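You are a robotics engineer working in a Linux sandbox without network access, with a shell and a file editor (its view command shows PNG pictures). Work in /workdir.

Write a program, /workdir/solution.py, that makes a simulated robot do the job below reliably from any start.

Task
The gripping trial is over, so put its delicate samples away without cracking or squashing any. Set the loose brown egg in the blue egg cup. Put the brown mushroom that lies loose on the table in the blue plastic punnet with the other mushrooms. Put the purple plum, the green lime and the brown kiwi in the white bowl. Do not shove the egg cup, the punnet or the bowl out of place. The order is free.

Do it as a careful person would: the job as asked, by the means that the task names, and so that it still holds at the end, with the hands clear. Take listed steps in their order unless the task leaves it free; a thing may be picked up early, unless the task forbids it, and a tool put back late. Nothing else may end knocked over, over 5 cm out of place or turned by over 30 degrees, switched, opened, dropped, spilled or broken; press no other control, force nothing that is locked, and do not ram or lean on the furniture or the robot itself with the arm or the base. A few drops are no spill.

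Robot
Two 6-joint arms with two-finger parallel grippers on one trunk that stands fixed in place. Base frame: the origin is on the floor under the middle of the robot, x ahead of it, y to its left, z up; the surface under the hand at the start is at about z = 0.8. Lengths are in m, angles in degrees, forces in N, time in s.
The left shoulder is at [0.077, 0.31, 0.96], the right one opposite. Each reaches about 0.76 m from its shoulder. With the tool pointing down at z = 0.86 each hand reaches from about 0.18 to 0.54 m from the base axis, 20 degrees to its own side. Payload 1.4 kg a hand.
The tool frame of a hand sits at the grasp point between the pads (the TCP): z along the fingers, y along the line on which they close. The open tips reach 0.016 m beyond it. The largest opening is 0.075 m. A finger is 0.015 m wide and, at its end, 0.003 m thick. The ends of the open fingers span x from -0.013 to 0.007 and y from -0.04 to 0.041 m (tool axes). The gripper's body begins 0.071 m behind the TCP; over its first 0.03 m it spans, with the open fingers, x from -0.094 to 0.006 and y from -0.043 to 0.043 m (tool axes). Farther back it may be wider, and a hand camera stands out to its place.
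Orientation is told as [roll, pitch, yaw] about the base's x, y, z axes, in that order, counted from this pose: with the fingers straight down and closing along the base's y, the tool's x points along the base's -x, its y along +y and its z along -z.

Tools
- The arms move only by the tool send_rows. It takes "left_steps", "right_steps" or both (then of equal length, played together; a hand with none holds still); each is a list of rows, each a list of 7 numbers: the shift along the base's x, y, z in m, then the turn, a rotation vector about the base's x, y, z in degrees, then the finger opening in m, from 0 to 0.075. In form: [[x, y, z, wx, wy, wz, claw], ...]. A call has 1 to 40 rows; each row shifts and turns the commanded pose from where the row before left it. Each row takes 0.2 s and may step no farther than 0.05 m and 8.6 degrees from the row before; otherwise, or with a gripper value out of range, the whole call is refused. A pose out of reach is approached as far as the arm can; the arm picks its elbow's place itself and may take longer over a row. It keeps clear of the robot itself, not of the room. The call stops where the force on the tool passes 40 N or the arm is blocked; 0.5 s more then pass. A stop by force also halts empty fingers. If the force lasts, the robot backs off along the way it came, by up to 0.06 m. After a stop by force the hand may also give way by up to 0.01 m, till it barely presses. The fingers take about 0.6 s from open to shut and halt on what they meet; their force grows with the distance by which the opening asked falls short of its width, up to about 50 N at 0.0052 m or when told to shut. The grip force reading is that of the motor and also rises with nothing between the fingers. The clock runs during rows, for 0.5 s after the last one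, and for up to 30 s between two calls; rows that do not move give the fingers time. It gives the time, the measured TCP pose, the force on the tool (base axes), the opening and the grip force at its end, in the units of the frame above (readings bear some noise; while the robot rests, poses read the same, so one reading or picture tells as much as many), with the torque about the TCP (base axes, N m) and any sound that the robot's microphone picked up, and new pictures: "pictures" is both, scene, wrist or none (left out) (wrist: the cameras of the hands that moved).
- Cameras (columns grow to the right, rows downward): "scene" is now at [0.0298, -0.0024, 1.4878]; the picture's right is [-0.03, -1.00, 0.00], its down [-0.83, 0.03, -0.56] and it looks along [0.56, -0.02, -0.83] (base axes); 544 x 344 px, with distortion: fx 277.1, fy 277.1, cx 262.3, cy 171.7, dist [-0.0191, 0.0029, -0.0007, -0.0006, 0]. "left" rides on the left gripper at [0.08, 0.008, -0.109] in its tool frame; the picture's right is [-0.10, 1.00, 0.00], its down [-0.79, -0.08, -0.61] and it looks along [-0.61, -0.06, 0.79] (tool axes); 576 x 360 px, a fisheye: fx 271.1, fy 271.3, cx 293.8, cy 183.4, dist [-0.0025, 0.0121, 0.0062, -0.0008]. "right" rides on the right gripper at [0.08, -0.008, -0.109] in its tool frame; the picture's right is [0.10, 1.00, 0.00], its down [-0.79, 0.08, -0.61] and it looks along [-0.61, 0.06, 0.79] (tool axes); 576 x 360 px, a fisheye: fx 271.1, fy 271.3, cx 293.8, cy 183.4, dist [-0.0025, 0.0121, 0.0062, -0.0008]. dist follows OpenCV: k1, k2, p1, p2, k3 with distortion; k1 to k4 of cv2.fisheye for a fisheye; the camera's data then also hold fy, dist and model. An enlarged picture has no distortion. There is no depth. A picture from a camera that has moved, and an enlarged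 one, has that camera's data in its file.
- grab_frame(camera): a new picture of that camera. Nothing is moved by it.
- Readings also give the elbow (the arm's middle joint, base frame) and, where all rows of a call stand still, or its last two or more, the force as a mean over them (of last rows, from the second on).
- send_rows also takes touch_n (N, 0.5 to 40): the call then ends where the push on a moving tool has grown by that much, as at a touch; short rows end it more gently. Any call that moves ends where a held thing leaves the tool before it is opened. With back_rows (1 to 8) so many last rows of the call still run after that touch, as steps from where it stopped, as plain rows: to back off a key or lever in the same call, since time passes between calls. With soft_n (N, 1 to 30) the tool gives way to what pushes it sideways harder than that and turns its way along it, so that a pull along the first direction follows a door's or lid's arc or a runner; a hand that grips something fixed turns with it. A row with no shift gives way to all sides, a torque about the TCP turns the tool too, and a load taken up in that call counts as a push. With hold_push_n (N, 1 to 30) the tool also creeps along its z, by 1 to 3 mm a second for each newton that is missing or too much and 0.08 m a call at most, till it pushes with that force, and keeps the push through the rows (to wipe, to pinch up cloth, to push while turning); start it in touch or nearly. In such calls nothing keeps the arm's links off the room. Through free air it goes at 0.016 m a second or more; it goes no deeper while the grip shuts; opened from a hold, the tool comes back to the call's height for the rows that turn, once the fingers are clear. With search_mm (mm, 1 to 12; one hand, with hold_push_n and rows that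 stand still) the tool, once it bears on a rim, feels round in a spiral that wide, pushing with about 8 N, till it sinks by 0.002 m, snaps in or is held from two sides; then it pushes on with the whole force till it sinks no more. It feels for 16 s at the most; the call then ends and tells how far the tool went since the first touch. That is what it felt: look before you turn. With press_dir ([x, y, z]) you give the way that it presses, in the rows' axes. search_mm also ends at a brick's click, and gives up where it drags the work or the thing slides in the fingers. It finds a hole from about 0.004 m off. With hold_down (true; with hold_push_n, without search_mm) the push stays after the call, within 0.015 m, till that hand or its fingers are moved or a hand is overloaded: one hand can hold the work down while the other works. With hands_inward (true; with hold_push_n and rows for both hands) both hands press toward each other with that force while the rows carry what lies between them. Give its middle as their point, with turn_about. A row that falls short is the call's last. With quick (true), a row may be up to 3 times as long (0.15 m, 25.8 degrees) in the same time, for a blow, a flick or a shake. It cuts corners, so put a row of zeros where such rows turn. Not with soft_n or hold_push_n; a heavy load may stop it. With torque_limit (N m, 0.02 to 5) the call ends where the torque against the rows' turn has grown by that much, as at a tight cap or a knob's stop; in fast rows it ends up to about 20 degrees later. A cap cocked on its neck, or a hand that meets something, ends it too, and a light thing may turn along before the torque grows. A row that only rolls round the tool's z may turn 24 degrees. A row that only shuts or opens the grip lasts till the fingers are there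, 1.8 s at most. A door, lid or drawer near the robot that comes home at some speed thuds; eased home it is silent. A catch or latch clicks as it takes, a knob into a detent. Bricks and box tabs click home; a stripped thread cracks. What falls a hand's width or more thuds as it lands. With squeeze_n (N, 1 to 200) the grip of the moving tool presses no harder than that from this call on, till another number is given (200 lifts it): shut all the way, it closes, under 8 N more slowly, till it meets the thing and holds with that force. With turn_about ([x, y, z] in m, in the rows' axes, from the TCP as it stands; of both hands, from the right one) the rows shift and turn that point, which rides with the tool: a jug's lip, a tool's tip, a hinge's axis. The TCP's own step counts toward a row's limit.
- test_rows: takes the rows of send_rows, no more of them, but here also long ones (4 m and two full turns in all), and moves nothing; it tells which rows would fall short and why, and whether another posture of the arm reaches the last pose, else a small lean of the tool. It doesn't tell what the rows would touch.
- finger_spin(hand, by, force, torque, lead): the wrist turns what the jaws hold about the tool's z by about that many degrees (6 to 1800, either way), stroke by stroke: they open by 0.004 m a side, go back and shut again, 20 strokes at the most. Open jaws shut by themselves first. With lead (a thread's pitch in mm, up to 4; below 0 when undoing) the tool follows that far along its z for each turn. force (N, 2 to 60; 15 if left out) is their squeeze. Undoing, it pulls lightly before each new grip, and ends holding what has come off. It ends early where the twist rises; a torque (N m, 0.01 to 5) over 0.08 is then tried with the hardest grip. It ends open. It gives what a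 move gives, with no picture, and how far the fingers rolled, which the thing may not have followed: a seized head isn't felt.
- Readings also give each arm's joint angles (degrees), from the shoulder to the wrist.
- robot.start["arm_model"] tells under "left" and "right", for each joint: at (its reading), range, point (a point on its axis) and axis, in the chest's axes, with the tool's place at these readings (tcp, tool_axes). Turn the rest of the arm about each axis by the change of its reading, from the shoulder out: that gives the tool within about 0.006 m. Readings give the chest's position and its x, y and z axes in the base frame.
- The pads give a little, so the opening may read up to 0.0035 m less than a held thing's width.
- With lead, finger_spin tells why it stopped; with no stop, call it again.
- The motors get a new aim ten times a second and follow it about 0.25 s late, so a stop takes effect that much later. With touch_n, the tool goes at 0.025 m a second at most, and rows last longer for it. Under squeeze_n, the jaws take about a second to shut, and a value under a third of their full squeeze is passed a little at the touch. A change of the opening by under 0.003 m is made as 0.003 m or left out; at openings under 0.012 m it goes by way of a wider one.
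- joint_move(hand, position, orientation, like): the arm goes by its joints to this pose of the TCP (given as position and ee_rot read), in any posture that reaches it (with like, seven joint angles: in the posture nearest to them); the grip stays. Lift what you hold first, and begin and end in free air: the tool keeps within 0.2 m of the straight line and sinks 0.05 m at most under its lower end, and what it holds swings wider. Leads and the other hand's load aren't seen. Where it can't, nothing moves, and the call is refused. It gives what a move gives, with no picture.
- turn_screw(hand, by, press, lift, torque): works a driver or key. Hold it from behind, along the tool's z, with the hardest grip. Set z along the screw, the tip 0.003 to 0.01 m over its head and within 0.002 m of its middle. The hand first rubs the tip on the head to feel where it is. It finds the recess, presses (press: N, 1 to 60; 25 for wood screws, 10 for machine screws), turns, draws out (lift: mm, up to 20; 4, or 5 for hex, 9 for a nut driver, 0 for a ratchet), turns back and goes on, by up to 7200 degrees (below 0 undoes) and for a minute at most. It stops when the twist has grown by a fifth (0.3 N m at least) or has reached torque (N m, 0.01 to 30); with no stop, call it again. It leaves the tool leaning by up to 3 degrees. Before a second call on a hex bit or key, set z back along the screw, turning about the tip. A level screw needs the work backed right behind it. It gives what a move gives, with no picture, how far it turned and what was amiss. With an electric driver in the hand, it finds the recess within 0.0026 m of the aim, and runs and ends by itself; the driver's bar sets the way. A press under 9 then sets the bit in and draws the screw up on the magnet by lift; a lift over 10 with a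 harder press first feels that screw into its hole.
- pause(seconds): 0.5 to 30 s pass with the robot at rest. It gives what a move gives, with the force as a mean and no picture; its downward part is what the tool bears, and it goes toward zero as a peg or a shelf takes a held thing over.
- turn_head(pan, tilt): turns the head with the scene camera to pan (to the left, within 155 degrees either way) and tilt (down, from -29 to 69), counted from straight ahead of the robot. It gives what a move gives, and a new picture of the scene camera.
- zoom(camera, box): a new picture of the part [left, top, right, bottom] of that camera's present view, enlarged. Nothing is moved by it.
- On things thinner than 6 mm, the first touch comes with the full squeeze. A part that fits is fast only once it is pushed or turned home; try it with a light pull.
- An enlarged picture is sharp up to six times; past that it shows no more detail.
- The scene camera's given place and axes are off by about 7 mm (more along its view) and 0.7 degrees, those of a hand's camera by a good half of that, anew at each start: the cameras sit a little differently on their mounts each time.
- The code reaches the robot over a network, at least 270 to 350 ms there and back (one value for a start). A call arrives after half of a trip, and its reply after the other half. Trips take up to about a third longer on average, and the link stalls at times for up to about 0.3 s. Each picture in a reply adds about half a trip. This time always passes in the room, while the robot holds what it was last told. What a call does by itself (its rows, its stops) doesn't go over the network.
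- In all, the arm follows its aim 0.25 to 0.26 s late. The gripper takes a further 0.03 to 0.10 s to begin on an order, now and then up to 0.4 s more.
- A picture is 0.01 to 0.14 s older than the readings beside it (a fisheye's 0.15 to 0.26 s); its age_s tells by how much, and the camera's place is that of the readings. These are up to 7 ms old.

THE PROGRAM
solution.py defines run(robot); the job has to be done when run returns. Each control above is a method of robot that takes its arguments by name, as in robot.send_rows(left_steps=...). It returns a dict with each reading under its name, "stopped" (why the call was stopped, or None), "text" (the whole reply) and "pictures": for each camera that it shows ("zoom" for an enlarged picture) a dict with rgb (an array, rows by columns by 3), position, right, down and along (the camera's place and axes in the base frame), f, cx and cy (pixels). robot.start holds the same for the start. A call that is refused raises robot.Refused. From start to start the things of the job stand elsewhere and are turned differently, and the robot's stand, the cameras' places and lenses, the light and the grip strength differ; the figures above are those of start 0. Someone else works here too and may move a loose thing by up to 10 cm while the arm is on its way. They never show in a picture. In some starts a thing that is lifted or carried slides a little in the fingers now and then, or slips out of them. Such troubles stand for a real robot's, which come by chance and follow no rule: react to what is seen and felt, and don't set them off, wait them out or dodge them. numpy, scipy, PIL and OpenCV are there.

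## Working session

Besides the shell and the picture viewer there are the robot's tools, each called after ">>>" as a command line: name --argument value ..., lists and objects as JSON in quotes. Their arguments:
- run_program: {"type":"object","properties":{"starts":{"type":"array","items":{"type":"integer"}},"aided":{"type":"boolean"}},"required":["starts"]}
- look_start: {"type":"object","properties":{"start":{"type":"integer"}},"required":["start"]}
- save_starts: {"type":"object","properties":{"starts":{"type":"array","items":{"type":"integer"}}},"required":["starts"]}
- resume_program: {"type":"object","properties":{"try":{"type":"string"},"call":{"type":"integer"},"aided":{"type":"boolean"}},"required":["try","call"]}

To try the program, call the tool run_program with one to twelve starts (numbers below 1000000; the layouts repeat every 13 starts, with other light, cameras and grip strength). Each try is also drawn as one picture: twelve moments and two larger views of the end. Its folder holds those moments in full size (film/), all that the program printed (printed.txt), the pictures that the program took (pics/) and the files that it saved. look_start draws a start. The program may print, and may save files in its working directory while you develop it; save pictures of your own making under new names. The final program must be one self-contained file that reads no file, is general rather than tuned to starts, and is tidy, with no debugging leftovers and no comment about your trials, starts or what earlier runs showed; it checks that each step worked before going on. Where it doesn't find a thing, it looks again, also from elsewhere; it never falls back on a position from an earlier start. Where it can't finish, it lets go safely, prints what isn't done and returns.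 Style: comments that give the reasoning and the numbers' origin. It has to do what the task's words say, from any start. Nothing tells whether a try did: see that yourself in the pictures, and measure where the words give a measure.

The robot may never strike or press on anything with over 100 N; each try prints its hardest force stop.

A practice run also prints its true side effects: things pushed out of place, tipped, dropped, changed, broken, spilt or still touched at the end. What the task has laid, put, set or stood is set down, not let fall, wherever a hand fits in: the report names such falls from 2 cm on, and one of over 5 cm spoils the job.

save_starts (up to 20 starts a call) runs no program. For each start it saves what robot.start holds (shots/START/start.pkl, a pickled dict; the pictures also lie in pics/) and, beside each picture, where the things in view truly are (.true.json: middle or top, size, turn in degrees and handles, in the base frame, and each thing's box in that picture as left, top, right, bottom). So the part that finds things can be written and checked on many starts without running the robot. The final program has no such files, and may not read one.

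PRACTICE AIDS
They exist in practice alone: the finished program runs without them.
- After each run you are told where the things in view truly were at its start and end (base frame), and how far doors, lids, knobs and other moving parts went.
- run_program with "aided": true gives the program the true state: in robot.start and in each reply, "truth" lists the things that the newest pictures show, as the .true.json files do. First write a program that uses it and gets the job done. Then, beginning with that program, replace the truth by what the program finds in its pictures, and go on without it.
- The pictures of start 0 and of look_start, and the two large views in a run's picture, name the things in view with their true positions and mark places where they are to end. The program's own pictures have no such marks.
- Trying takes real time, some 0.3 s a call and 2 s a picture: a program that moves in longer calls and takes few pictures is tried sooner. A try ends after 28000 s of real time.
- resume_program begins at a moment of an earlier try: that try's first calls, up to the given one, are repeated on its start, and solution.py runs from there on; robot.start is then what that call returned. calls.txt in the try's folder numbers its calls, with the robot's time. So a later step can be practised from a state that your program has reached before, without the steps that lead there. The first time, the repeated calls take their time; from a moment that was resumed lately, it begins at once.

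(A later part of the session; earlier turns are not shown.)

```bash
cd /workdir; cat src/c_arm.py src/d_plan.py
```

```text
# ---------------------------------------------------------------------------------------------------
# Moving
# ---------------------------------------------------------------------------------------------------

ROW_TIME = 0.2
FAST, CARRY, SLOW = 0.20, 0.11, 0.05   # top speeds in m/s: empty, loaded, and close to things
TURN_RATE = 190                        # degrees that count as one metre; keeps FAST rows under 8.6 degrees
PLAY = np.array([0.2, 0.75, 0.5, 0.35, 0.35, 0.3])   # degrees by which each joint stops short of its aim, as measured
SQUEEZE = 4.0                          # N: holds the kiwi's weight several times over, and soft food dents at 7
TILT_DOUBT = 0.07                      # radians by which the hand may be turned unnoticed, about the TCP


class Kinematics:
    """Closed-form joints of an arm: a turn, three parallel hinges, a sideways hinge and a roll."""

    def __init__(self, model, chest):
        point, axis = np.array(model["point"]) + chest, np.array(model["axis"])
        wrist = point[6] + axis[6] * ((point[5] - point[6]) @ axis[6])
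        self.base = np.array([*point[0, :2], point[1, 2]])
        self.offset = length(point[1, :2] - point[0, :2])
        self.upper, self.fore = length(point[3] - point[1]), length(point[4] - point[3])
        self.neck = length(wrist - point[4])
        self.tool = np.array(model["tool_axes"]) @ (np.array(model["tcp"]) + chest - wrist)
        # The elbow's reading where the arm is stretched.
        self.kink = model["at"][3] - np.degrees(np.arccos(unit(point[3] - point[1]) @ unit(point[4] - point[3])))
        # An elbow bent by 20 degrees leaves 8 mm of reach to spare; the turn is kept to the front.
        low, high = np.array(model["range"], float).T
        self.low = np.array([-100, low[1], self.kink + 20, low[4], low[5] - 90, low[6]])
        self.high = np.array([100, high[1], high[3], high[4], high[5] - 90, high[6]])

    def joints(self, position, axes):
        wrist = position - axes @ self.tool - self.base
        swing = np.arctan2(wrist[..., 1], wrist[..., 0])
        out = np.stack([np.cos(swing), np.sin(swing), 0 * swing], -1)
        x, z = axes[..., 0], axes[..., 2]
        side = np.arcsin(np.clip((z * np.cross(UP, out)).sum(-1), -1, 1))
        lean = np.arctan2((z * out).sum(-1), z[..., 2]) % (2 * np.pi)
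        far = length(wrist[..., :2]) - self.offset - self.neck * np.sin(lean)
        high = wrist[..., 2] - self.neck * np.cos(lean)
        cosine = (far ** 2 + high ** 2 - self.upper ** 2 - self.fore ** 2) / (2 * self.upper * self.fore)
        bend = np.arccos(np.clip(cosine, -1, 1))
        shoulder = np.arctan2(far, high) - np.arctan2(self.fore * np.sin(bend), self.upper + self.fore * np.cos(bend))
        unrolled = np.cos(lean)[..., None] * out - np.sin(lean)[..., None] * UP
        roll = np.arctan2((x * np.cross(z, unrolled)).sum(-1), (x * unrolled).sum(-1))
        elbow = bend + np.radians(self.kink)
        return np.degrees(np.stack([swing, shoulder, elbow, lean - shoulder - elbow, side, roll], -1))

    def poses(self, joints):
        swing, shoulder, elbow, pitch, side, roll = np.radians(joints).T[..., None]
        out = np.hstack([np.cos(swing), np.sin(swing), 0 * swing])

        def leaning(angle):
            return np.sin(angle) * out + np.cos(angle) * UP

        lean = shoulder + elbow + pitch
        wrist = (self.base + self.offset * out + self.upper * leaning(shoulder)
                 + self.fore * leaning(shoulder + elbow - np.radians(self.kink)) + self.neck * leaning(lean))
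        z, unrolled = np.cos(side) * leaning(lean) + np.sin(side) * np.cross(UP, out), leaning(lean + np.pi / 2)
        x = np.cos(roll) * unrolled + np.sin(roll) * np.cross(z, unrolled)
        axes = np.stack([x, np.cross(z, x), z], -1)
        return wrist + axes @ self.tool, axes


class Arm:
    """One arm.  `position` and `axes` are where the tool is believed to be: the readings, corrected by
    the `shift` and `twist` that its camera has last found."""

    def __init__(self, robot, side):
        self.robot, self.side, self.sign = robot, side, 1 if side == "left" else -1
        self.kinematics = Kinematics(robot.start["arm_model"][side], np.array(robot.start["chest position"]))
        self.shift, self.twist, self.mount = np.zeros(3), np.eye(3), np.zeros(3)
        self.located_at = None   # the reading at which shift and twist were found
        self.lead = np.zeros(6)  # degrees by which the joints' aims are ahead of their readings
        self.claw = OPEN
        self.held = None         # the Thing between the fingers, in the tool frame
        self.parked = False
        self.read(robot.start)
        picture = Picture(robot.start["pictures"][side], arm=self)
        self.mount, self.wood = camera_mount(picture, self), picture.wood

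    def read(self, reply):
        self.read_position = np.array(reply[f"{self.side}_position"])
        self.read_axes = Rotation.from_euler("xyz", reply[f"{self.side}_ee_rot"], degrees=True).as_matrix() @ DOWN
        self.opening = reply[f"{self.side}_opening"]

    @property
    def position(self):
        return self.read_position + self.shift

    @property
    def axes(self):
        return self.twist @ self.read_axes

    def joints(self, position, axes):
        return self.kinematics.joints(position - self.shift, self.twist.T @ axes)

    def slack(self, position, axes):
        """Degrees that the tightest joint has left at these poses."""
        joints = self.joints(position, axes)
        return np.minimum(joints - self.kinematics.low, self.kinematics.high - joints).min(-1)

    def doubt(self):
        """Spread of the believed pose.  It grows on the way from where the camera last found the hand, up to
        the scene camera's error plus the arm's (12 mm), and the task's 2 to 6 degrees."""
        share = 1.0
        if self.located_at is not None:
            position, axes = self.located_at
            way = length(self.read_position - position) + length(turn_between(axes, self.read_axes)) / TURN_RATE
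            share = min(0.7, 0.2 + way)
        return share * np.array([0.012, 0.012, 0.008, 0.06, 0.06, 0.06])

    def shape(self):
        """Points of the hand and of what it holds, in the tool frame."""
        hand = hand_shape(self.opening)
        return np.vstack([hand, self.held.points(SPARSE)]) if self.held else hand

    def send(self, rows, **options):
        # A row may step 0.05 m and 8.6 degrees, and a call may have 40 rows.
        parts = 1 + np.maximum(length(rows[:, :3]) / 0.049, length(rows[:, 3:]) / 8.5).astype(int)
        rows = np.repeat(rows / parts[:, None], parts, 0)
        for first in range(0, len(rows), 40):
            steps = [[*map(float, row), float(self.claw)] for row in rows[first:first + 40]]
            self.parked = False
            reply = self.robot.send_rows(**{f"{self.side}_steps": steps}, **options)
            self.read(reply)
            # Every sample is over 35 mm thick, so fingers that are closer than 25 mm have lost it.
            if self.held and self.opening < 0.025:
                name, self.held = self.held.name, None
                raise Setback(f"the {name} slipped out of the fingers")
            if reply["stopped"]:
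                raise Setback(f"the {self.side} arm stopped: {reply['stopped']}")

    def follow(self, positions, axes, speed):
        """Go along a finely sampled path from the present pose, easing in and out.

        Through friction each joint trails its aim, so the aim leads by that play, on the side to which the
        joint is moving.  Left alone, a change of direction would cost the tool up to 15 mm.
        """
        way = np.maximum(length(np.diff(positions, axis=0)), length(turn_between(axes[:-1], axes[1:])) / TURN_RATE)
        way = np.concatenate([[0], np.cumsum(way + 1e-9)])
        t = np.linspace(0, 1, 2 + int(1.5 * way[-1] / (speed * ROW_TIME)))   # the easing peaks at 1.5 times the mean
        picks = np.interp(t * t * (3 - 2 * t) * way[-1], way, np.arange(len(way))).round().astype(int)
        joints, leads = self.joints(positions[picks], axes[picks]), [self.lead]
        for step in np.diff(joints, axis=0):
            leads.append(np.clip(leads[-1] + 6 * step, -PLAY, PLAY))
        positions, axes = self.kinematics.poses(joints + leads)
        self.lead = leads[-1]
        self.send(np.hstack([np.diff(positions, axis=0), turn_between(axes[:-1], axes[1:])]))
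        # What a joint falls short is partly chance, and partly more lead than was reckoned with.
        self.lead = self.lead + np.clip(0.4 * (joints[-1] - self.joints(self.position, self.axes)), -PLAY, PLAY)

    def line(self, position, axes=None, speed=SLOW, early=1):
        """Go straight to a pose; with `early` > 1, make the turn and the level part of the way first."""
        t = np.linspace(0, 1, 400)[:, None]
        ahead = 1 - (1 - t) ** early
        turning = turn_between(self.axes, self.axes if axes is None else axes)
        self.follow(self.position + np.hstack([ahead, ahead, t]) * (position - self.position),
                    Rotation.from_rotvec(ahead * turning, degrees=True).as_matrix() @ self.axes, speed)

    def descend(self, position, axes, within):
        """Come down on a pose, and make up for what the joints leave of the way."""
        self.line(position, axes, early=8)
        for _ in range(3):
            if length(position - self.position) < within:
                return
            self.line(position)
        if length(position - self.position) > 0.008:
            raise Setback(f"the {self.side} hand does not get to its place")

    def height_over(self, level, axes):
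        """The TCP's height at which all of the hand and its load stays above a level."""
        shape = self.shape()
        return level - (axes[..., 2, :] @ shape.T - TILT_DOUBT * length(shape)).min(-1)

    def rise(self, level, speed=CARRY):
        missing = self.height_over(level, self.axes) - self.position[2]
        if missing > 0.008:
            self.line(self.position + missing * UP, speed=SLOW if self.held else speed)

    def travel(self, position, axes, level):
        """Go to a far pose by the joints, so that it stays in reach, and pass over all that is below the level."""
        self.rise(level)
        start, goal = self.joints(self.position, self.axes), self.joints(position, axes)
        positions, turned = self.kinematics.poses(np.linspace(start, goal, 800))
        positions, turned = positions + self.shift, self.twist @ turned
        lift = np.maximum(self.height_over(level, turned) - positions[:, 2], 0)
        positions[:, 2] += np.maximum(lift - np.linspace(lift[0], lift[-1], len(lift)), 0)
        self.follow(positions, turned, CARRY if self.held else FAST)

    def park(self, level):
        """Swing out to the side, where the arm hides nothing of the table from the head."""
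        if not self.parked:
            axes = self.twist @ orientations([55 * self.sign], [12])[0]
            self.travel(self.shift + [0.26, 0.62 * self.sign, 0.98], axes, level)
            self.parked = True

    def fingers(self, claw):
        self.claw = claw
        self.send(np.zeros((1, 6)), squeeze_n=SQUEEZE)


# ---------------------------------------------------------------------------------------------------
# Choosing poses.  Costs have no unit: 1 is a slight drawback, 10 a serious one.
# ---------------------------------------------------------------------------------------------------

PAD_X = -0.002       # tool x of the middle of the pads
APPROACH_PLAY = 0.022   # by how much the fingers are wider than a thing on the way down to it
RELEASE_PLAY = 0.010    # and after letting go
DROP = 0.003            # each so much by which it is let go higher costs 1
SET_GAP = 0.003         # a thing is let go this far over its seat: about the error of the hand camera


class Terrain:
    """Distance to the nearest thing, on a grid round a place.  Things count as solid down to the table,
    so from a pose that is clear the hand can always go straight up."""
    CELL, HALF, LEVELS, FAR = 0.002, 115, 66, 15

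    def __init__(self, things, middle):
        self.corner = np.array([*(middle[:2] - self.HALF * self.CELL), TABLE])
        tops = np.full((2 * self.HALF + 1,) * 2, -1, np.float32)
        for thing in things:
            cells = (thing.points(DENSE) - self.corner) / self.CELL
            cells = cells[((cells[:, :2] > 0) & (cells[:, :2] < 2 * self.HALF)).all(1)]
            np.maximum.at(tops, tuple(cells[:, :2].round().astype(int).T), cells[:, 2])
        flat = np.minimum([gap_to(tops > level - 0.5) for level in range(self.LEVELS)], self.FAR) ** 2
        field = flat.copy()
        for down in range(1, self.FAR):
            field[down:] = np.minimum(field[down:], flat[:-down] + down ** 2)
        self.field = np.moveaxis(np.sqrt(field), 0, 2) * self.CELL

    def distance(self, points):
        cells = np.clip(((points - self.corner) / self.CELL + 0.5).astype(int), 0, np.array(self.field.shape) - 1)
        return self.field[cells[..., 0], cells[..., 1], cells[..., 2]]

    def room(self, positions, axes, shape, doubt=TILT_DOUBT):
        """For each pose of a shape: the room left to the nearest thing and to the table."""
        points = positions[:, None] + shape @ np.swapaxes(axes, 1, 2)
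        margin = doubt * length(shape)
        return (self.distance(points) - margin).min(1), (points[..., 2] - TABLE - margin).min(1)


@dataclass
class Poses:
    """Candidate poses of the tool with their costs."""
    positions: np.ndarray
    axes: np.ndarray
    costs: np.ndarray

    def where(self, kept):
        return Poses(self.positions[kept], self.axes[kept], self.costs[kept])

    def best(self, purpose):
        if not np.isfinite(self.costs).any():
            raise Setback(f"no clear pose {purpose}")
        i = self.costs.argmin()
        return self.positions[i], self.axes[i]

    def least(self):
        return self.costs.min(initial=np.inf)


def reach_cost(arm, positions, axes):
    """Poses near a joint's limit are poor, since the hand's error has yet to be made up for."""
    slack = np.minimum(arm.slack(positions, axes), arm.slack(positions + 0.07 * UP, axes) + 5)
    return np.where(slack > 2, 8 * np.exp(-slack / 7), np.inf)


def width_of(thing, axes):
    return np.ptp(axes[..., 1] @ thing.points(SPARSE).T, axis=-1)


def approach_opening(thing):
    return min(OPEN, 2 * RADII[thing.name][1] + APPROACH_PLAY)


def grasps(arm, thing, terrain):
    """Ways to take a thing across its narrow side."""
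    axes = orientations(np.arange(-180, 180, 5), np.arange(-45, 56, 5), np.arange(-21, 22, 7))
    # Between flat pads an oval thing swings to its narrow side; that is slight below 1.5 mm of excess.
    excess = np.maximum(width_of(thing, axes) - 2 * RADII[thing.name][1], 0)
    if thing.name != MUSHROOM:
        excess = 2 * (RADII[thing.name][0] - RADII[thing.name][1]) * (axes[:, :, 1] @ thing.axes[:, 0]) ** 2
    costs = excess / 0.0008 + (axes[:, 2, 1] / 0.18) ** 2 + ((axes[:, 2, 0] + 0.2) / 0.55) ** 2
    axes, costs = axes[excess < 0.004], costs[excess < 0.004]
    # The pads end 16 mm beyond the TCP; the thing's middle has to lie well within them.  The egg may sit
    # towards their edge, since it can only sink into the cup as far as it sticks out below the fingers.
    offsets = np.array([(x, 0, z) for x in ((-0.005, 0, 0.005) if thing.name == EGG else (0,))
                        for z in (0.001, 0.004, 0.007)])
    positions = thing.position - (offsets + [PAD_X, 0, 0]) @ np.swapaxes(axes, 1, 2)
    poses = Poses(positions.reshape(-1, 3), np.repeat(axes, len(offsets), 0),
                  (costs[:, None] + (length(offsets) / 0.008) ** 2).ravel())
    poses.costs += reach_cost(arm, poses.positions, poses.axes)
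    poses = poses.where(np.isfinite(poses.costs))
    beside, below = terrain.room(poses.positions, poses.axes, hand_shape(approach_opening(thing)))
    poses.costs += 10 * np.exp(-beside / 0.004) + 5 * np.exp(-below / 0.003)
    return poses.where((beside > 0.001) & (below > 0.0005))


def placings(arm, held, spots, axes, costs, terrain):
    """Ways to set a held thing (tool frame) down: each spot with each orientation, as low as all stays clear.

    `costs` is a table of spots by orientations.
    """
    positions = spots[:, None] - axes @ held.position
    poses = Poses(positions.reshape(-1, 3), np.tile(axes, (len(spots), 1, 1)), costs.ravel())
    poses.costs = poses.costs + reach_cost(arm, poses.positions + 0.02 * UP, poses.axes)
    poses = poses.where(np.isfinite(poses.costs))
    hand = hand_shape(width_of(held, np.eye(3)) + RELEASE_PLAY)
    # The load may brush what is beside it, so it counts as 2 mm (8 %) smaller, and by as much lower.
    load = held.position + 0.92 * (held.points(SPARSE) - held.position)
    lift = np.full(len(poses.costs), 0.064)
    for step in 0.032 / 2 ** np.arange(6):   # halving down to 1 mm
        positions = poses.positions + (lift - step)[:, None] * UP
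        clear = np.minimum(*terrain.room(positions - (SET_GAP + 0.002) * UP, poses.axes, load, 0.0)) > 0
        clear[clear] = np.minimum(*terrain.room(positions[clear], poses.axes[clear], hand)) >= 0.002
        lift -= step * clear
    poses.positions = poses.positions + lift[:, None] * UP
    beside, below = terrain.room(poses.positions, poses.axes, hand)
    poses.costs += lift / DROP + 2 * np.exp(-beside / 0.005) + 10 * np.exp(-below / 0.008)
    return poses.where(lift < 0.06)


def grid(half_x, half_y, step):
    x, y = np.meshgrid(np.arange(-half_x, half_x + 1e-6, step), np.arange(-half_y, half_y + 1e-6, step))
    return np.column_stack([x.ravel(), y.ravel(), np.zeros(x.size)])


def bearing(arm, point):
    """Heading in degrees from the shoulder to a point."""
    way = point - arm.kinematics.base
    return np.degrees(np.arctan2(way[1], way[0]))


def egg_tilt_cost(cosine):
    """An egg that leans by up to 15 degrees still goes into the cup; beyond 30 it would stay on the rim."""
    tilt = np.degrees(np.arccos(np.minimum(np.abs(cosine), 1)))
    return np.where(tilt < 28, (tilt / 8) ** 2, np.inf)


def cup_orientations(arm, cup):
    return orientations(bearing(arm, cup.position) + np.arange(-130, 131, 10), np.arange(-70, 71, 4), (-10, 0, 10))


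def placings_in(arm, held, vessel, contents, terrain):
    """Ways to set a held thing down in its vessel."""
    heading = bearing(arm, vessel.position)
    if vessel.name == CUP:
        axes = cup_orientations(arm, vessel)
        spots = np.array([[0, 0, PROFILE[CUP][-1][1] + RADII[EGG][0]]])
        costs = egg_tilt_cost(axes[:, 2] @ held.axes[:, 0])[None]
    else:
        axes = orientations(heading + np.arange(-75, 76, 15), np.arange(4, 53, 8))
        if vessel.name == BOWL:
            spots = grid(0.042, 0.042, 0.006)
            spots = spots[length(spots) < 0.046]
            # Three fruits fit side by side on a ring of 28 mm; one in the middle would block the others.
            costs = (2 - len(contents)) * ((length(spots) - 0.028) / 0.008)[:, None] ** 2 / 2
            spots = spots + (PROFILE[BOWL][-1][1] + 0.021) * UP
        else:
            spots = grid(*(np.array(PUNNET_CORE) - 0.020), 0.005) + 0.023 * UP
            # The mushroom is kept about upright, so that it does not tumble against the others.
            costs = np.zeros((len(spots), 1)) + 20 * (1 - np.abs(axes[:, 2] @ held.axes[:, 2]))
        costs = costs + 0.5 * (1 + axes[:, :, 0] @ [np.cos(np.radians(heading)), np.sin(np.radians(heading)), 0])
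    return placings(arm, held, vessel.position + spots @ vessel.axes.T, axes, costs, terrain)


def egg_grasps(arm, egg, cup, terrain, cup_terrain):
    """Grasps of the egg, each charged with the cost of standing it upright in the cup afterwards."""
    poses = grasps(arm, egg, terrain)
    axes = cup_orientations(arm, cup)
    seat = cup.position + (PROFILE[CUP][-1][1] + RADII[EGG][0]) * UP
    # A ball stands in for the egg here, since it is not yet known how the egg will lie in the hand.
    ends = placings(arm, Thing(FILLING, np.zeros(3)), seat[None], axes, np.zeros(len(axes)), cup_terrain)
    along = unit(egg.axes[:, 0] @ poses.axes * [1, 0, 1])
    middles = np.einsum("ni,nij->nj", egg.position - poses.positions, poses.axes)
    ups = ends.axes[:, 2].T.astype(np.float32)
    poses.costs += (egg_tilt_cost(along @ ups) + middles @ ups / DROP + ends.costs).min(1, initial=np.inf)
    return poses
```

```bash
cd /workdir; head -c 29000 src/e_job.py
```

```text
# ---------------------------------------------------------------------------------------------------
# Finding things in a picture of the whole table
# ---------------------------------------------------------------------------------------------------

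def within_reach(points):
    """The part of the table that the job can lie on: ahead of the robot and within an arm's length."""
    return (points[..., 0] > 0.25) & (np.hypot(points[..., 0] - 0.08, np.abs(points[..., 1]) - 0.31) < 0.76)


def spot_vessels(picture):
    """Rough places of the vessels: where their colour, laid out on a map of the table, fills their shape
    and not its surroundings."""
    cell = 0.005
    x, y = np.mgrid[0.2:0.95:cell, -0.9:0.9:cell]
    patch = cell * (np.indices((57, 57)) - 28)
    radius = np.hypot(*patch)

    def match(name, mask, height, inside, around):
        places = np.dstack([x, y, np.full_like(x, TABLE + height)])
        u, v = np.moveaxis(picture.pixels(places).astype(np.float32), 2, 0)
        laid_out = cv2.remap(mask.astype(np.float32), u, v, cv2.INTER_LINEAR)
        score = cv2.filter2D(laid_out, -1, inside / inside.sum() - around / around.sum()) * within_reach(places)
        return score.max(), Thing(name, places.reshape(-1, 3)[score.argmax()] - height * UP)

    blue, punnets = picture.blue(), []
    solid = filled(blue, 0.008 * picture.scale([0.6, 0.0, TABLE]))   # the mushrooms included
    for heading in np.radians(np.arange(-90, 90, 10)):
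        axes = turn(heading * UP)
        beyond = (np.abs(np.tensordot(patch, axes[:2, :2], (0, 0))) - PUNNET_CORE).max(2) - 0.015
        score, punnet = match(PUNNET, solid, 0.046, beyond < 0, np.abs(beyond - 0.025) < 0.015)
        punnets.append((score, replace(punnet, axes=axes)))
    bowl = match(BOWL, picture.white(), 0.066, np.abs(radius - 0.062) < 0.012, np.abs(radius - 0.090) < 0.010)
    found = {thing.name: thing for score, thing in (max(punnets, key=lambda pair: pair[0]), bowl) if score > 0.4}
    if PUNNET in found:
        blue &= gap_to(picture.cover(found[PUNNET].points(SPARSE))) > 0.008 * picture.scale(found[PUNNET].position)
    score, cup = match(CUP, blue, 0.020, radius < 0.024, np.abs(radius - 0.050) < 0.010)
    return {**found, CUP: cup} if score > 0.25 else found


def lies_in(picture, lump, vessel):
    """Whether a lump is where something in the vessel would show."""
    if vessel.name == CUP:   # only what is in the cup can cover its mouth
        mouth = picture.pixels(vessel.position + RIM[CUP] * UP)
        return length(mouth - lump.middle) < lump.radius
    height = 0.048 if vessel.name == BOWL else 0.025
    off = ((picture.on_level(lump.middle, TABLE + height) - vessel.position) @ vessel.axes)[:2]
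    return length(off) < 0.062 if vessel.name == BOWL else (np.abs(off) < np.array(PUNNET_CORE) + 0.008).all()


def spot_loose(picture, vessels, last_seen):
    """Rough places of the things that lie on the table."""
    lumps, middles = [], []
    for lump in picture.lumps(picture.produce(), 0.011 * picture.scale([0.75, 0.0, TABLE])):
        middle = picture.on_level(lump.middle, TABLE + 0.023)
        if within_reach(middle) and not any(lies_in(picture, lump, vessel) for vessel in vessels):
            lumps.append(lump)
            middles.append(middle)
    # All five show a circle of about 23 mm radius, unless they are partly hidden.  Egg and mushroom are
    # alike in the shade, so it also counts that things mostly stay where they were.
    costs = [[picture.tint_misfit(lump.mask, name) + (np.log(lump.radius / picture.scale(middle) / 0.023) / 0.2) ** 2
              + min((length(middle - last_seen.get(name, middle)) / 0.03) ** 2, 5)
              for lump, middle in zip(lumps, middles)] for name in HOME]
    names = list(HOME)
    return {names[i]: Thing(names[i], middles[j]) for i, j in assign(costs, 24).items()}


def spot_contents(picture, vessel, handled):
    """What is in a vessel.  `handled` tells where each thing that has been picked up was last seen."""
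    least = 0.008 * picture.scale(vessel.position)
    if vessel.name == PUNNET:
        mouth = lathe([(0.006, RIM[PUNNET])], 0.01, PUNNET_CORE) @ vessel.axes.T + vessel.position
        middles = [picture.on_level(lump.middle, TABLE + 0.019)
                   for lump in picture.lumps(picture.cover(mouth) & ~picture.blue() & ~picture.hand, least)]
        # The mushrooms are all alike; no other can be within 35 mm of where ours was let go.
        return [Thing(MUSHROOM if length((middle - handled.get(MUSHROOM, np.inf))[:2]) < 0.035 else FILLING, middle)
                for middle in middles]
    names = [name for name in handled if HOME[name] == vessel.name]
    lumps = [lump for lump in picture.lumps(picture.produce(), least) if lies_in(picture, lump, vessel)]
    costs = [[picture.tint_misfit(lump.mask, name) + (lump.radius / least - 2.8) ** 2 for lump in lumps]
             for name in names]
    found = []
    for i, j in assign(costs, 30).items():
        middle = picture.on_level(lumps[j].middle, TABLE + (0.064 if vessel.name == CUP else 0.040))
        thing = Thing(names[i], middle, turn([0, -np.pi / 2 * (vessel.name == CUP), 0]))
        if outline := picture.outline(lumps[j].mask):
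            thing = fit([replace(thing, outlines=(outline,))], [[0.01, 0.01, 0.004, 0.5, 0.5, 1.0]]).things[0]
        found.append(thing)
    return found


# ---------------------------------------------------------------------------------------------------
# The job
# ---------------------------------------------------------------------------------------------------

ATTEMPTS = 6   # for each thing


class Job:
    def __init__(self, robot):
        self.robot = robot
        self.arms = [Arm(robot, side) for side in ("left", "right")]
        self.things = {}      # by name: the vessels, and what lies loose on the table
        self.contents = {name: [] for name in VESSELS}   # what is in each vessel, told from the vessel's foot
        self.measured = {}    # rough place and fitted shape of each thing that has been left alone since
        self.last_seen = {}   # places
        self.handled = set()  # things that have been picked up
        self.done = set()     # and are seen in their vessel
        self.overview = None
        self.egg_turns = 0

    # ----- what is where ---------------------------------------------------------------------------

    def everything(self, but=None):
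        things = [thing for thing in self.things.values() if thing.name != but]
        for name, contents in self.contents.items():
            if vessel := self.things.get(name):
                things += [thing.out_of(vessel.position, np.eye(3)) for thing in contents]
        return things

    def level(self):
        """A height 15 mm over everything, wherever it may have been moved."""
        return 0.015 + max([thing.points(SPARSE)[:, 2].max() for thing in self.everything()] + [TABLE + RIM[BOWL]])

    def close_up(self, picture, things):
        """An enlarged picture of these things, or the picture itself if they nearly fill it."""
        pixels = picture.pixels(np.vstack([thing.points(SPARSE) for thing in things]))
        margin = 0.014 * picture.scale(things[0].position)
        low, high = np.clip([pixels.min(0) - margin, pixels.max(0) + margin], 0, picture.size[::-1])
        if (high - low).max() > 0.85 * picture.size[0] or (high - low).min() < 8:
            return picture
        reply = self.robot.zoom(camera=picture.arm.side if picture.arm else "scene",
                                box=[int(value) for value in (*low, *high)])
        return Picture(reply["pictures"]["zoom"], picture.wood, picture.arm)

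    def measure(self, picture, rough):
        """Fit the shapes of newly spotted things to enlarged pictures, unless they still lie as they did."""
        for name, guess in rough.items():
            if name in self.things:
                continue
            if name not in self.measured or length(self.measured[name][0] - guess.position) > 0.004:
                near = self.close_up(picture, [guess])
                outline = recognise(near, list({**rough, **self.things}.values()), 0.03).get(name)
                thing = best_lie(replace(guess, outlines=(outline,)), 0.015).things[0] if outline else guess
                self.measured[name] = guess.position, thing
                if name in VESSELS:
                    self.contents[name] = self.contents_of(thing, near)
            self.things[name] = self.measured[name][1]

    def contents_of(self, vessel, picture):
        found = spot_contents(picture, vessel, {name: self.last_seen[name] for name in self.handled})
        return [thing.into(vessel.position, np.eye(3)) for thing in found]

    def views(self):
        """Pictures of the table: from the head with the arms out of the way, then from each hand, held high,
        looking ahead and across."""
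        for arm in self.arms:
            arm.park(self.level())
        self.overview = Picture(self.robot.turn_head(pan=0, tilt=52)["pictures"]["scene"])
        yield self.overview
        for arm in self.arms:
            for x, heading, pitch in ((0.42, 0, 20), (0.52, -55, 35)):
                axes = orientations([heading * arm.sign], [pitch])[0]
                arm.travel(np.array([x, 0.28 * arm.sign, 1.0]), axes, self.level())
                yield Picture(self.look(arm), arm.wood, arm)
            arm.park(self.level())

    def survey(self):
        """Look from one place after another, until each thing is seen on the table or in its vessel."""
        for picture in self.views():
            if picture is self.overview:
                self.things, self.done = {}, set()
            self.measure(picture, spot_vessels(picture))
            vessels = {name: self.things[name] for name in VESSELS if name in self.things}
            loose = spot_loose(picture, vessels.values(), self.last_seen)
            self.measure(picture, {name: thing for name, thing in loose.items() if name not in self.done})
            self.last_seen.update({name: thing.position for name, thing in self.things.items()})
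            for name in self.handled - self.done - set(self.things):
                if home := vessels.get(HOME[name]):
                    contents = self.contents_of(home, picture) if picture.arm else self.contents[home.name]
                    if any(thing.name == name for thing in contents):
                        self.contents[home.name] = max(self.contents[home.name], contents, key=len)
                        self.done.add(name)
            if self.done | set(self.things) >= {*HOME, *VESSELS}:
                return

    def fit_hand(self, arm, outlines, focus=None):
        """How the hand's believed pose and the things' places have to change to agree with these outlines."""
        seen = [replace(thing, outlines=(outlines[name], *thing.outlines[:2 * (name == focus)]))
                for name, thing in self.things.items() if name in outlines]
        if not seen:
            return Fit([], [], np.zeros(3), np.eye(3), 0.0)
        # The scene camera places things against each other to about 3 mm.
        return fit(seen, [resting_spread(thing.name, 0.003) for thing in seen], arm.position, arm.doubt())

    def look(self, arm, focus=None):
        """Find the hand among the things with its own camera; measure the focus, and what it holds, closely."""
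        data = self.robot.grab_frame(camera=arm.side)["pictures"][arm.side]
        wide = Picture(data, arm.wood, arm)
        # A first, generous search tells where the things seem to be from this hand.
        rough = self.fit_hand(arm, recognise(wide, self.everything(), 0.025 + 3 * arm.doubt()[0]))
        seeming = [thing.into(arm.position + rough.shift, rough.twist).out_of(arm.position, np.eye(3))
                   for thing in self.everything()]
        outlines = recognise(wide, seeming, 0.02)
        subjects = [thing for thing in seeming if thing.name == focus] + ([wide.held] if wide.held else [])
        if subjects and (near := self.close_up(wide, subjects)) is not wide:
            sharp = recognise(near, seeming, 0.02)
            outlines.update({thing.name: sharp[thing.name] for thing in subjects if thing.name in sharp})
        if arm.held:
            self.measure_held(arm, outlines.get(arm.held.name))

        result = self.fit_hand(arm, outlines, focus)
        arm.shift, arm.twist = arm.shift + result.shift, result.twist @ arm.twist
        arm.wood, arm.located_at = wide.wood, (arm.read_position, arm.read_axes)
        seen = {thing.name: thing for thing, miss in zip(result.things, result.misses) if miss < 0.002}
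        self.things.update({name: replace(thing, outlines=self.things[name].outlines) for name, thing in seen.items()})
        if focus:
            if focus not in seen:
                raise Setback(f"the {focus} is not where it was")
            self.things[focus] = best_lie(seen[focus], 0.0005).things[0] if focus == EGG else seen[focus]
        return data

    @staticmethod
    def measure_held(arm, outline):
        """A held thing may have slid along the pads, or swung about the line between them."""
        if outline:
            outline = Outline((outline.origin - arm.position) @ arm.axes, outline.rays @ arm.axes, outline.blur)
            result = fit([replace(arm.held, outlines=(outline,))], [[0.005, 0.001, 0.005, 0.05, 0.1, 0.05]])
            if result.misses[0] < 0.002:
                arm.held = result.things[0]

    # ----- taking and putting ----------------------------------------------------------------------

    def go_over(self, arm, position, axes, focus):
        """Travel to above a pose, a little back along the fingers, from where the camera sees the place."""
        lookout = position - 0.04 * axes[:, 2]
        lookout[2] = max(position[2] + 0.05, arm.height_over(self.level(), axes))
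        if focus == BOWL:
            lookout[2] = max(lookout[2], BOWL_VIEW + 0.025 - axes[2] @ CAMERA)
        arm.travel(lookout, axes, self.level())

    def approach(self, arm, focus, plan, standoff, within):
        """Bring the hand to the best pose of a plan, which is made anew after each look.

        The last look is taken from `standoff` right above the pose, so that little can go astray after it.
        With no standoff, the look from above everything has to do.
        """
        purpose = f"at the {focus or 'table'}"
        position, axes = plan().best(purpose)
        self.go_over(arm, position, axes, focus)
        for _ in range(6):
            self.look(arm, focus)
            poses = plan()
            # A change of mind has to pay for itself.
            poses.costs += (np.minimum((length(turn_between(axes, poses.axes)) / 9) ** 2, 8)
                            + np.minimum((length(poses.positions - position) / 0.012) ** 2, 4))
            position, axes = poses.best(purpose)
            way, turning = position + standoff * UP - arm.position, length(turn_between(arm.axes, axes))
            if turning > 20 or length(way[:2]) > 0.06:
                self.go_over(arm, position, axes, focus)
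            elif not standoff or (length(way) < 0.012 and turning < 8):
                arm.descend(position, axes, within)
                return
            else:
                if length(way[:2]) > 0.015:
                    arm.rise(self.level())
                arm.line(position + standoff * UP, axes, CARRY, early=8)
        raise Setback(f"the hand does not come to rest {purpose}")

    def terrain(self, name, but=None):
        return Terrain(self.everything(but), self.things[name].position)

    def grasps(self, arm, name):
        return grasps(arm, self.things[name], self.terrain(name, but=name))

    def egg_grasps(self, arm):
        return egg_grasps(arm, self.things[EGG], self.things[CUP], self.terrain(EGG, but=EGG),
                          self.terrain(CUP, but=EGG))

    def placings(self, arm, held):
        home = HOME[held.name]
        return placings_in(arm, held, self.things[home], self.contents[home], self.terrain(home, but=held.name))

    def take(self, arm, name, plan):
        self.measured.pop(name, None)
        arm.claw = approach_opening(self.things[name])
        self.approach(arm, name, plan, 0.035, 0.004)
        arm.fingers(0.0)
        thing = self.things.pop(name).into(arm.position, arm.axes)
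        # The pads give by up to 3.5 mm.  Much less than that means a grip on the very edge, or on nothing.
        if not -0.009 < arm.opening - width_of(thing, np.eye(3)) < 0.006:
            raise Setback(f"the fingers closed to {arm.opening * 1000:.0f} mm on the {name}")
        # The pads centre the thing between them, and swing its long axis square to their line.
        thing.position[1] = 0
        if name != MUSHROOM:
            thing.axes = turn(np.cross(thing.axes[:, 0], unit(thing.axes[:, 0] * [1, 0, 1]))) @ thing.axes
        arm.held = thing
        self.handled.add(name)
        self.measured.pop(HOME[name], None)
        arm.rise(self.level())

    def release(self, arm):
        self.last_seen[arm.held.name] = arm.held.out_of(arm.position, arm.axes).position
        arm.held = None
        arm.fingers(min(OPEN, arm.opening + RELEASE_PLAY + 0.002))
        arm.rise(self.level(), SLOW)

    def put(self, arm):
        # The bowl is roomy and has to be seen from high up.  The cup is only 3 mm wider than the egg.
        home = HOME[arm.held.name]
        standoff, within = {BOWL: (0.0, 0.005), PUNNET: (0.035, 0.003), CUP: (0.024, 0.002)}[home]
        self.approach(arm, home, lambda: self.placings(arm, arm.held), standoff, within)
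        self.release(arm)

    def free_spot(self, arm, was):
        """A place of bare wood, well inside the table's edge and the arm's reach, near where a thing was."""
        spots = grid(0.25, 0.4, 0.01) + [0.5, was.position[1], TABLE]
        picture = self.overview
        bare = picture.bare() | (gap_to(picture.cover(was.points(SPARSE))) < 4)
        u, v = np.clip(picture.pixels(spots), 0, np.array(picture.size[::-1]) - 1).astype(int).T
        clear = gap_to(~ndimage.binary_closing(bare, iterations=2))[v, u] / picture.scale(was.position)
        apart = np.min([length(spots[:, None, :2] - thing.points(SPARSE)[::5, :2]).min(1)
                        for thing in self.everything()], 0)
        # With the tool pointing down, the arm has most freedom about 0.42 m from its shoulder.
        costs = (((length((spots - arm.kinematics.base)[:, :2]) - 0.42) / 0.05) ** 2
                 + 30 * np.exp(-clear / 0.018) + 30 * np.exp(-apart / 0.03) + length(spots - was.position) / 0.04)
        return spots[(costs + 100 * (clear < 0.025)).argmin()]

    def lay_down(self, arm, was):
        """Set the held thing on the table.  An egg is laid across the arm: so it is easiest to stand up."""
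        spot = self.free_spot(arm, was) + 0.016 * UP
        axes = orientations(bearing(arm, spot) + np.arange(-130, 131, 5), np.arange(-40, 56, 5), (-14, -7, 0, 7, 14))

        def plan():
            lie = axes @ arm.held.axes
            if was.name == EGG:
                outward = unit((spot - arm.kinematics.base) * [1, 1, 0])
                costs = ((lie[:, 2, 0] + 0.17) / 0.15) ** 2 + (lie[:, :, 0] @ outward / 0.3) ** 2
            else:
                costs = 60 * (1 - lie[:, 2] @ was.axes[2])
            return placings(arm, arm.held, spot[None], axes, costs[None], Terrain(self.everything(), spot))

        self.approach(arm, None, plan, 0.03, 0.004)
        self.release(arm)

    def cost_with(self, arm, name):
        if name == EGG:
            return self.egg_grasps(arm).least()
        poses = self.grasps(arm, name)
        if not np.isfinite(poses.least()):
            return np.inf
        return poses.least() + self.placings(arm, self.things[name].into(*poses.best(name))).least()

    def move(self, name):
        """One attempt to put a thing in its vessel, or to lay the egg so that it can be."""
        was, upend = self.things[name], name == EGG
        costs = [self.cost_with(arm, name) for arm in self.arms]
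        if upend and min(costs) > 22 + 15 * self.egg_turns:
            upend, costs = False, [self.grasps(arm, name).least() for arm in self.arms]
            self.egg_turns += 1
        if not np.isfinite(min(costs)):
            raise Setback(f"neither hand has a clear way to the {name}")
        arm = self.arms[int(np.argmin(costs))]
        try:
            self.take(arm, name, lambda: self.egg_grasps(arm) if upend else self.grasps(arm, name))
            if upend or name != EGG:
                self.put(arm)
        finally:
            self.free_hand(arm, was)

    def free_hand(self, arm, was):
        """Leave the hand empty, open and over everything."""
        if arm.held:
            self.lay_down(arm, was)
        elif arm.claw == 0:
            arm.fingers(approach_opening(was))
        arm.rise(self.level())

    def work(self):
        attempts = dict.fromkeys(HOME, 0)
        while True:
            self.survey()
            # What has failed waits for the others, which may be in its way.  The egg is last by HOME's
            # order: the hand has to swing low and wide to stand it up.
            waiting = [name for name in HOME if {name, HOME[name]} <= set(self.things) and attempts[name] < ATTEMPTS]
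            if not waiting:
                return
            name = min(waiting, key=lambda name: attempts[name] // 2)
            attempts[name] += 1
            try:
                self.move(name)
            except Setback as setback:
                print(f"{setback}; looking again")


def run(robot):
    job = Job(robot)
    try:
        job.work()
    except (Setback, robot.Refused) as trouble:
        print(f"cannot go on: {trouble}")
    for name, home in HOME.items():
        print(f"the {name} is in the {home}" if name in job.done else f"NOT DONE: the {name} is not in the {home}")
```

```bash
cd /workdir; ls runs; cat dev/tail.py; cat dev/lib.py; cat dev/relook.py
```

```text
002_start0
003_start0
004_start0
004_start11
004_start6
005_start0
005_start11
005_start6
007_start11
008_start0
009_start0
009_start5


# ======== development only ========
import pickle, time, traceback
np.set_printoptions(precision=1, suppress=True, linewidth=170)
_run = run
LOG, TXT, CAP = [], [], 260
def note(*a): TXT.append(' '.join(str(x) for x in a))
_NM={'egg':EGG,'egg cup':CUP,'brown mushroom':MUSHROOM,'mushroom punnet':PUNNET,'plum':PLUM,'cereal bowl':BOWL,'lime':LIME,'kiwi':KIWI}
class Rec:
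    def __init__(s, robot): s.r, s.start, s.Refused, s.truth, s.t, s.n = robot, robot.start, robot.Refused, {}, 0, 0; LOG.append(('start', {}, robot.start))
    def __getattr__(s, k):
        def call(**kw):
            if s.n > CAP: raise RuntimeError('too many calls')
            r = getattr(s.r, k)(**kw); LOG.append((k, kw, r)); s.t = r.get('time', s.t); s.n += 1
            for t in r.get('truth') or []:
                if t['name'] in _NM: s.truth[_NM[t['name']]] = t
            return r
        return call
def hpr(R):
    e = Rotation.from_matrix(R @ DOWN.T).as_euler('ZXY', degrees=True); return np.array([e[0], -e[2], e[1]]).round(0)
def _wrap(cls, name, after):
    f = getattr(cls, name)
    def g(self, *a, **k):
        t = time.process_time()
        try: r = f(self, *a, **k)
        except Setback as e: note('  !', name, e); raise
        after(self, a, r, time.process_time() - t); return r
    setattr(cls, name, g)
def _true(j, n):
    t = j.robot.truth.get(n)
    if t is None: return None
    p = np.array(t['centre'])
    if n in VESSELS: p[2] = TABLE
    if n == MUSHROOM: p[2] += 0.007
    return p
def _err(j, t):
    p = _true(j, t.name); return '' if p is None else f'err{(t.position - p) * 1000}'
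def _lie(t): a = t.axes[:, 0]; return f'h{np.degrees(np.arctan2(a[1], a[0])):.0f}/d{-np.degrees(np.arcsin(a[2])):.0f}'
SAID = {}
def _survey(j, a, r, dt):
    note(f'#{j.robot.n} t={j.robot.t:.0f} SURVEY cpu{dt:.1f} done', sorted(j.done), {k: len(v) for k, v in j.contents.items()})
    for t in j.everything():
        if t.name != FILLING and length(SAID.get(t.name, 0) - t.position) > 1e-4: SAID[t.name] = t.position; note('     ', t.name, t.position * 1000, _lie(t), _err(j, t))
def _look(j, a, r, dt):
    arm, f = a[0], (a[1:] or [None])[0]
    s = f'#{j.robot.n} t={j.robot.t:.0f} look {arm.side} {f} cpu{dt:.1f} at{arm.position * 1000}{hpr(arm.axes)} shift{arm.shift * 1000} twist{turn_between(np.eye(3), arm.twist)}'
    if f: s += f' {_lie(j.things[f])} {_err(j, j.things[f])}'
    if arm.held: s += f' held{arm.held.position * 1000} {_err(j, arm.held.out_of(arm.position, arm.axes))}'
    note(s)
_fit, TWICE = fit, []
def fit(things, *a):
    r = _fit(things, *a)
    if len(a) > 1 and (TWICE.append(0) or len(TWICE) % 2 == 0): note('        fit', ' '.join(f'{t.name[:5]}:{len(t.outlines[0].rays)}/{m * 1000:.1f}/{length(t.position - g.position) * 1000:.0f}' for t, g, m in zip(r.things, things, r.misses)))
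    return r
_wrap(Job, 'survey', _survey); _wrap(Job, 'look', _look)
def _appr(j, a, r, dt):
    arm = a[0]
    note(f'#{j.robot.n} t={j.robot.t:.0f} ARRIVED {a[1]} cpu{dt:.1f} at{arm.position * 1000}{hpr(arm.axes)}')
    if VERBOSE: j.robot.grab_frame(camera=arm.side)
    if arm.held:
        h = arm.held.out_of(arm.position, arm.axes); note('      release', h.position * 1000, _lie(h), _err(j, h), 'true', _true(j, h.name) is not None and _true(j, h.name) * 1000, j.robot.truth.get(h.name, {}).get('tilt'))
_wrap(Job, 'approach', _appr)
_wrap(Job, 'cost_with', lambda j, a, r, dt: note('   cost', a[0].side, a[1], round(r, 1), f'cpu{dt:.1f}'))
_wrap(Job, 'take', lambda j, a, r, dt: note(f'#{j.robot.n} TOOK', a[1], 'opening', a[0].opening, 'held', a[0].held.position * 1000))
_wrap(Job, 'move', lambda *a: None)
VERBOSE = False
def run(robot):
    global VERBOSE
    VERBOSE = 'truth' in robot.start
    t = time.time()
    try: _run(Rec(robot))
    except Exception: note(traceback.format_exc()); print(traceback.format_exc()[-600:])
    finally:
        note('real', round(time.time() - t))
        for k, kw, r in LOG:
            for p in r.get('pictures', {}).values():
                if isinstance(p['rgb'], np.ndarray): p['rgb'] = cv2.imencode('.png', p['rgb'])[1].tobytes()
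        pickle.dump(LOG, open('log.pkl', 'wb')); open('notes.txt', 'w').write('\n'.join(TXT) + '\n')
import glob,pickle,json,sys,time
src=''.join(open(f).read() for f in sorted(glob.glob('/workdir/src/[a-y]_*.py')))
open('/workdir/dev/sol.py','w').write(src)
sys.path.insert(0,'/workdir/dev')
from sol import *
np.set_printoptions(precision=1,suppress=True,linewidth=170)
def tool_of(r,h): return np.array(r[h+'_position']),Rotation.from_euler('xyz',r[h+'_ee_rot'],degrees=True).as_matrix()@DOWN,r[h+'_opening']
def draw(im,pic,pts,col,hull=True):
    px=pic.pixels(pts)
    if hull: cv2.polylines(im,[cv2.convexHull((px*8).round().astype('i4'))],True,col,1,cv2.LINE_AA,3)
    else:
        for p in px: cv2.circle(im,tuple(int(v) for v in p.round()),1,col,-1)
def sheet(ims,cols,w,path='/workdir/dev/m1.png'):
    ims=[cv2.resize(i,(w,int(w*i.shape[0]/i.shape[1])),interpolation=cv2.INTER_AREA) for i in ims]
    rows=[]
    for i in range(0,len(ims),cols):
        r=ims[i:i+cols];h=max(a.shape[0] for a in r)
        r=[np.pad(a,((0,h-a.shape[0]),(0,0),(0,0))) for a in r]+[np.zeros((h,w,3),'u1')]*(cols-len(r));rows.append(np.hstack(r))
    cv2.imwrite(path,np.vstack(rows))
def load(run):
    d=glob.glob(f'/workdir/runs/*{run}')[-1] if not run.startswith('/') else run
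    log=pickle.load(open(d+'/log.pkl','rb'))
    for k,kw,r in log:
        for p in r.get('pictures',{}).values():
            if isinstance(p['rgb'],bytes): p['rgb']=cv2.imdecode(np.frombuffer(p['rgb'],'u1'),1)
    return log
def pics(log,ns,cols=3,w=480):
    ims=[]
    for n in ns:
        for p in log[n][2].get('pictures',{}).values():
            im=p['rgb'][...,::-1].copy();cv2.putText(im,str(n),(5,20),0,.7,(0,255,0),2);ims.append(im)
    sheet(ims,cols,w)
NM={"egg":EGG,"egg cup":CUP,"brown mushroom":MUSHROOM,"mushroom punnet":PUNNET,"plum":PLUM,"cereal bowl":BOWL,"lime":LIME,"kiwi":KIWI}
def true_things(th):
    W={}
    for t in th:
        if t['name'] in NM:
            n=NM[t['name']];p=np.array(t['centre'])
            if n in VESSELS: p[2]=TABLE
            if n==MUSHROOM and t.get('tilt',0)<25: p[2]+=0.007
            W[n]=Thing(n,p)
    return W
class FakeRobot:
    def __init__(s,log): s.start=log[0][2]
def views(run):
    """yield (n, camera, Picture, arm, truth things, wide picture)"""
    log=load(run);arms={h:Arm(FakeRobot(log),h) for h in('left','right')};W={};wide=None
    for n,(k,kw,r) in enumerate(log):
        if 'left_position' in r:
            for a in arms.values(): a.read(r)
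        W={**W,**true_things(r.get('truth') or [])}
        if n and r.get('pictures'):
            cam=kw.get('camera','scene');arm=arms.get(cam);d=list(r['pictures'].values())[0]
            yield n,cam,k=='zoom',d,arm,W
from lib import *
import sol
class Replay:
    def __init__(s,log): s.log,s.start,s.n=log,log[0][2],0
    def grab_frame(s,camera): return s.log[s.n][2]
    def zoom(s,camera,box): return s.log[s.n+1][2] if s.log[s.n+1][0]=='zoom' else {'pictures':{'zoom':s.log[s.n][2]['pictures'][camera]}}
def true_oriented(th,W):
    for t in th or []:
        if t['name'] in NM:
            n=NM[t['name']];T=true_things([t])[n]
            h=t.get('yaw',0)+(90 if n in(EGG,PUNNET) else 0)
            T.axes=Rotation.from_euler('ZY',[h,90-t.get('tilt',0) if n==PLUM else 0],degrees=True).as_matrix();T.raw=t;W[n]=T
SHOW={};IMS=[]
_lh=Job.locate_hand
def lh(s,arm,o,f):
    SHOW['o']={m:Outline((v.origin-arm.position)@arm.axes,v.rays@arm.axes,v.blur) for m,v in o.items()};return _lh(s,arm,o,f)
Job.locate_hand=lh
def show(job,arm,r,n):
    if str(n) not in sys.argv[3:]: return
    d=r['pictures'][arm.side];p=Picture(d,arm.wood,arm);im=np.ascontiguousarray(d['rgb'][...,::-1])
    for t in job.everything()+[p.held]*bool(p.held):
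        if p.shows(t.points(SPARSE)).any(): draw(im,p,t.points(COLOURED),(0,255,0))
    for o in SHOW['o'].values(): draw(im,p,p.origin+o.rays@arm.axes.T,(0,0,255),False)
    cv2.putText(im,str(n),(5,20),0,.7,(0,255,0),2);IMS.append(im);sheet(IMS,2,576)
if __name__=='__main__':
  log=load(sys.argv[1]);R=Replay(log);job=Job(R);W={};A={a.side:a for a in job.arms};out=[]
  for n,(k,kw,r) in enumerate(log):
    if 'left_position' in r:
        for a in job.arms: a.read(r)
    true_oriented(r.get('truth'),W)
    if k=='grab_frame' and n<int(sys.argv[2]) and log[n+1][0]!='send_rows' or k=='grab_frame' and n<int(sys.argv[2]) and np.abs(np.array(log[n+1][1].get(kw['camera']+'_steps',[[1]*7]))[:,:6]).sum()>0:
        arm=A[kw['camera']];R.n=n;arm.held=None;arm.located_at=None
        job.things={m:Thing(m,t.position.copy(),t.axes) for m,t in W.items() if m in VESSELS or t.position[2]<.832}
        name=min(HOME,key=lambda m:length(W[m].position-arm.position) if m in W else 9);focus=name
        if arm.opening<.056 and length(W[name].position-arm.position)<.04:
            arm.held=Thing(name,np.array([-.002,0,.004]),arm.axes.T@W[name].axes);job.things.pop(name,None)
            focus=HOME[name] if length((W[HOME[name]].position-arm.position)[:2])<.08 else None
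        else: continue
        sh=arm.shift.copy()
        SHOW.clear();arm.shift=np.zeros(3);arm.twist=np.eye(3)
        try: job.look(arm,focus);show(job,arm,r,n)
        except Setback as e: print(n,e,(arm.position+arm.axes@CAMERA)[2].round(3));arm.shift=sh;continue
        h=arm.held.out_of(arm.position,arm.axes);tp=W[name].position
        if name==MUSHROOM: tp=np.array(W[name].raw['centre'])+.007*UP
        e=(h.position-tp)*1000;ef=(job.things[focus].position-W[focus].position)*1000 if focus else 0*e
        print(n,name[:4],(focus or '-')[:4],'shift',arm.shift*1000,'tw',turn_between(np.eye(3),arm.twist),'held',arm.held.position*1000,'err',e-ef);out.append(e-ef)
  print(np.mean(out,0),np.std(out,0))
```

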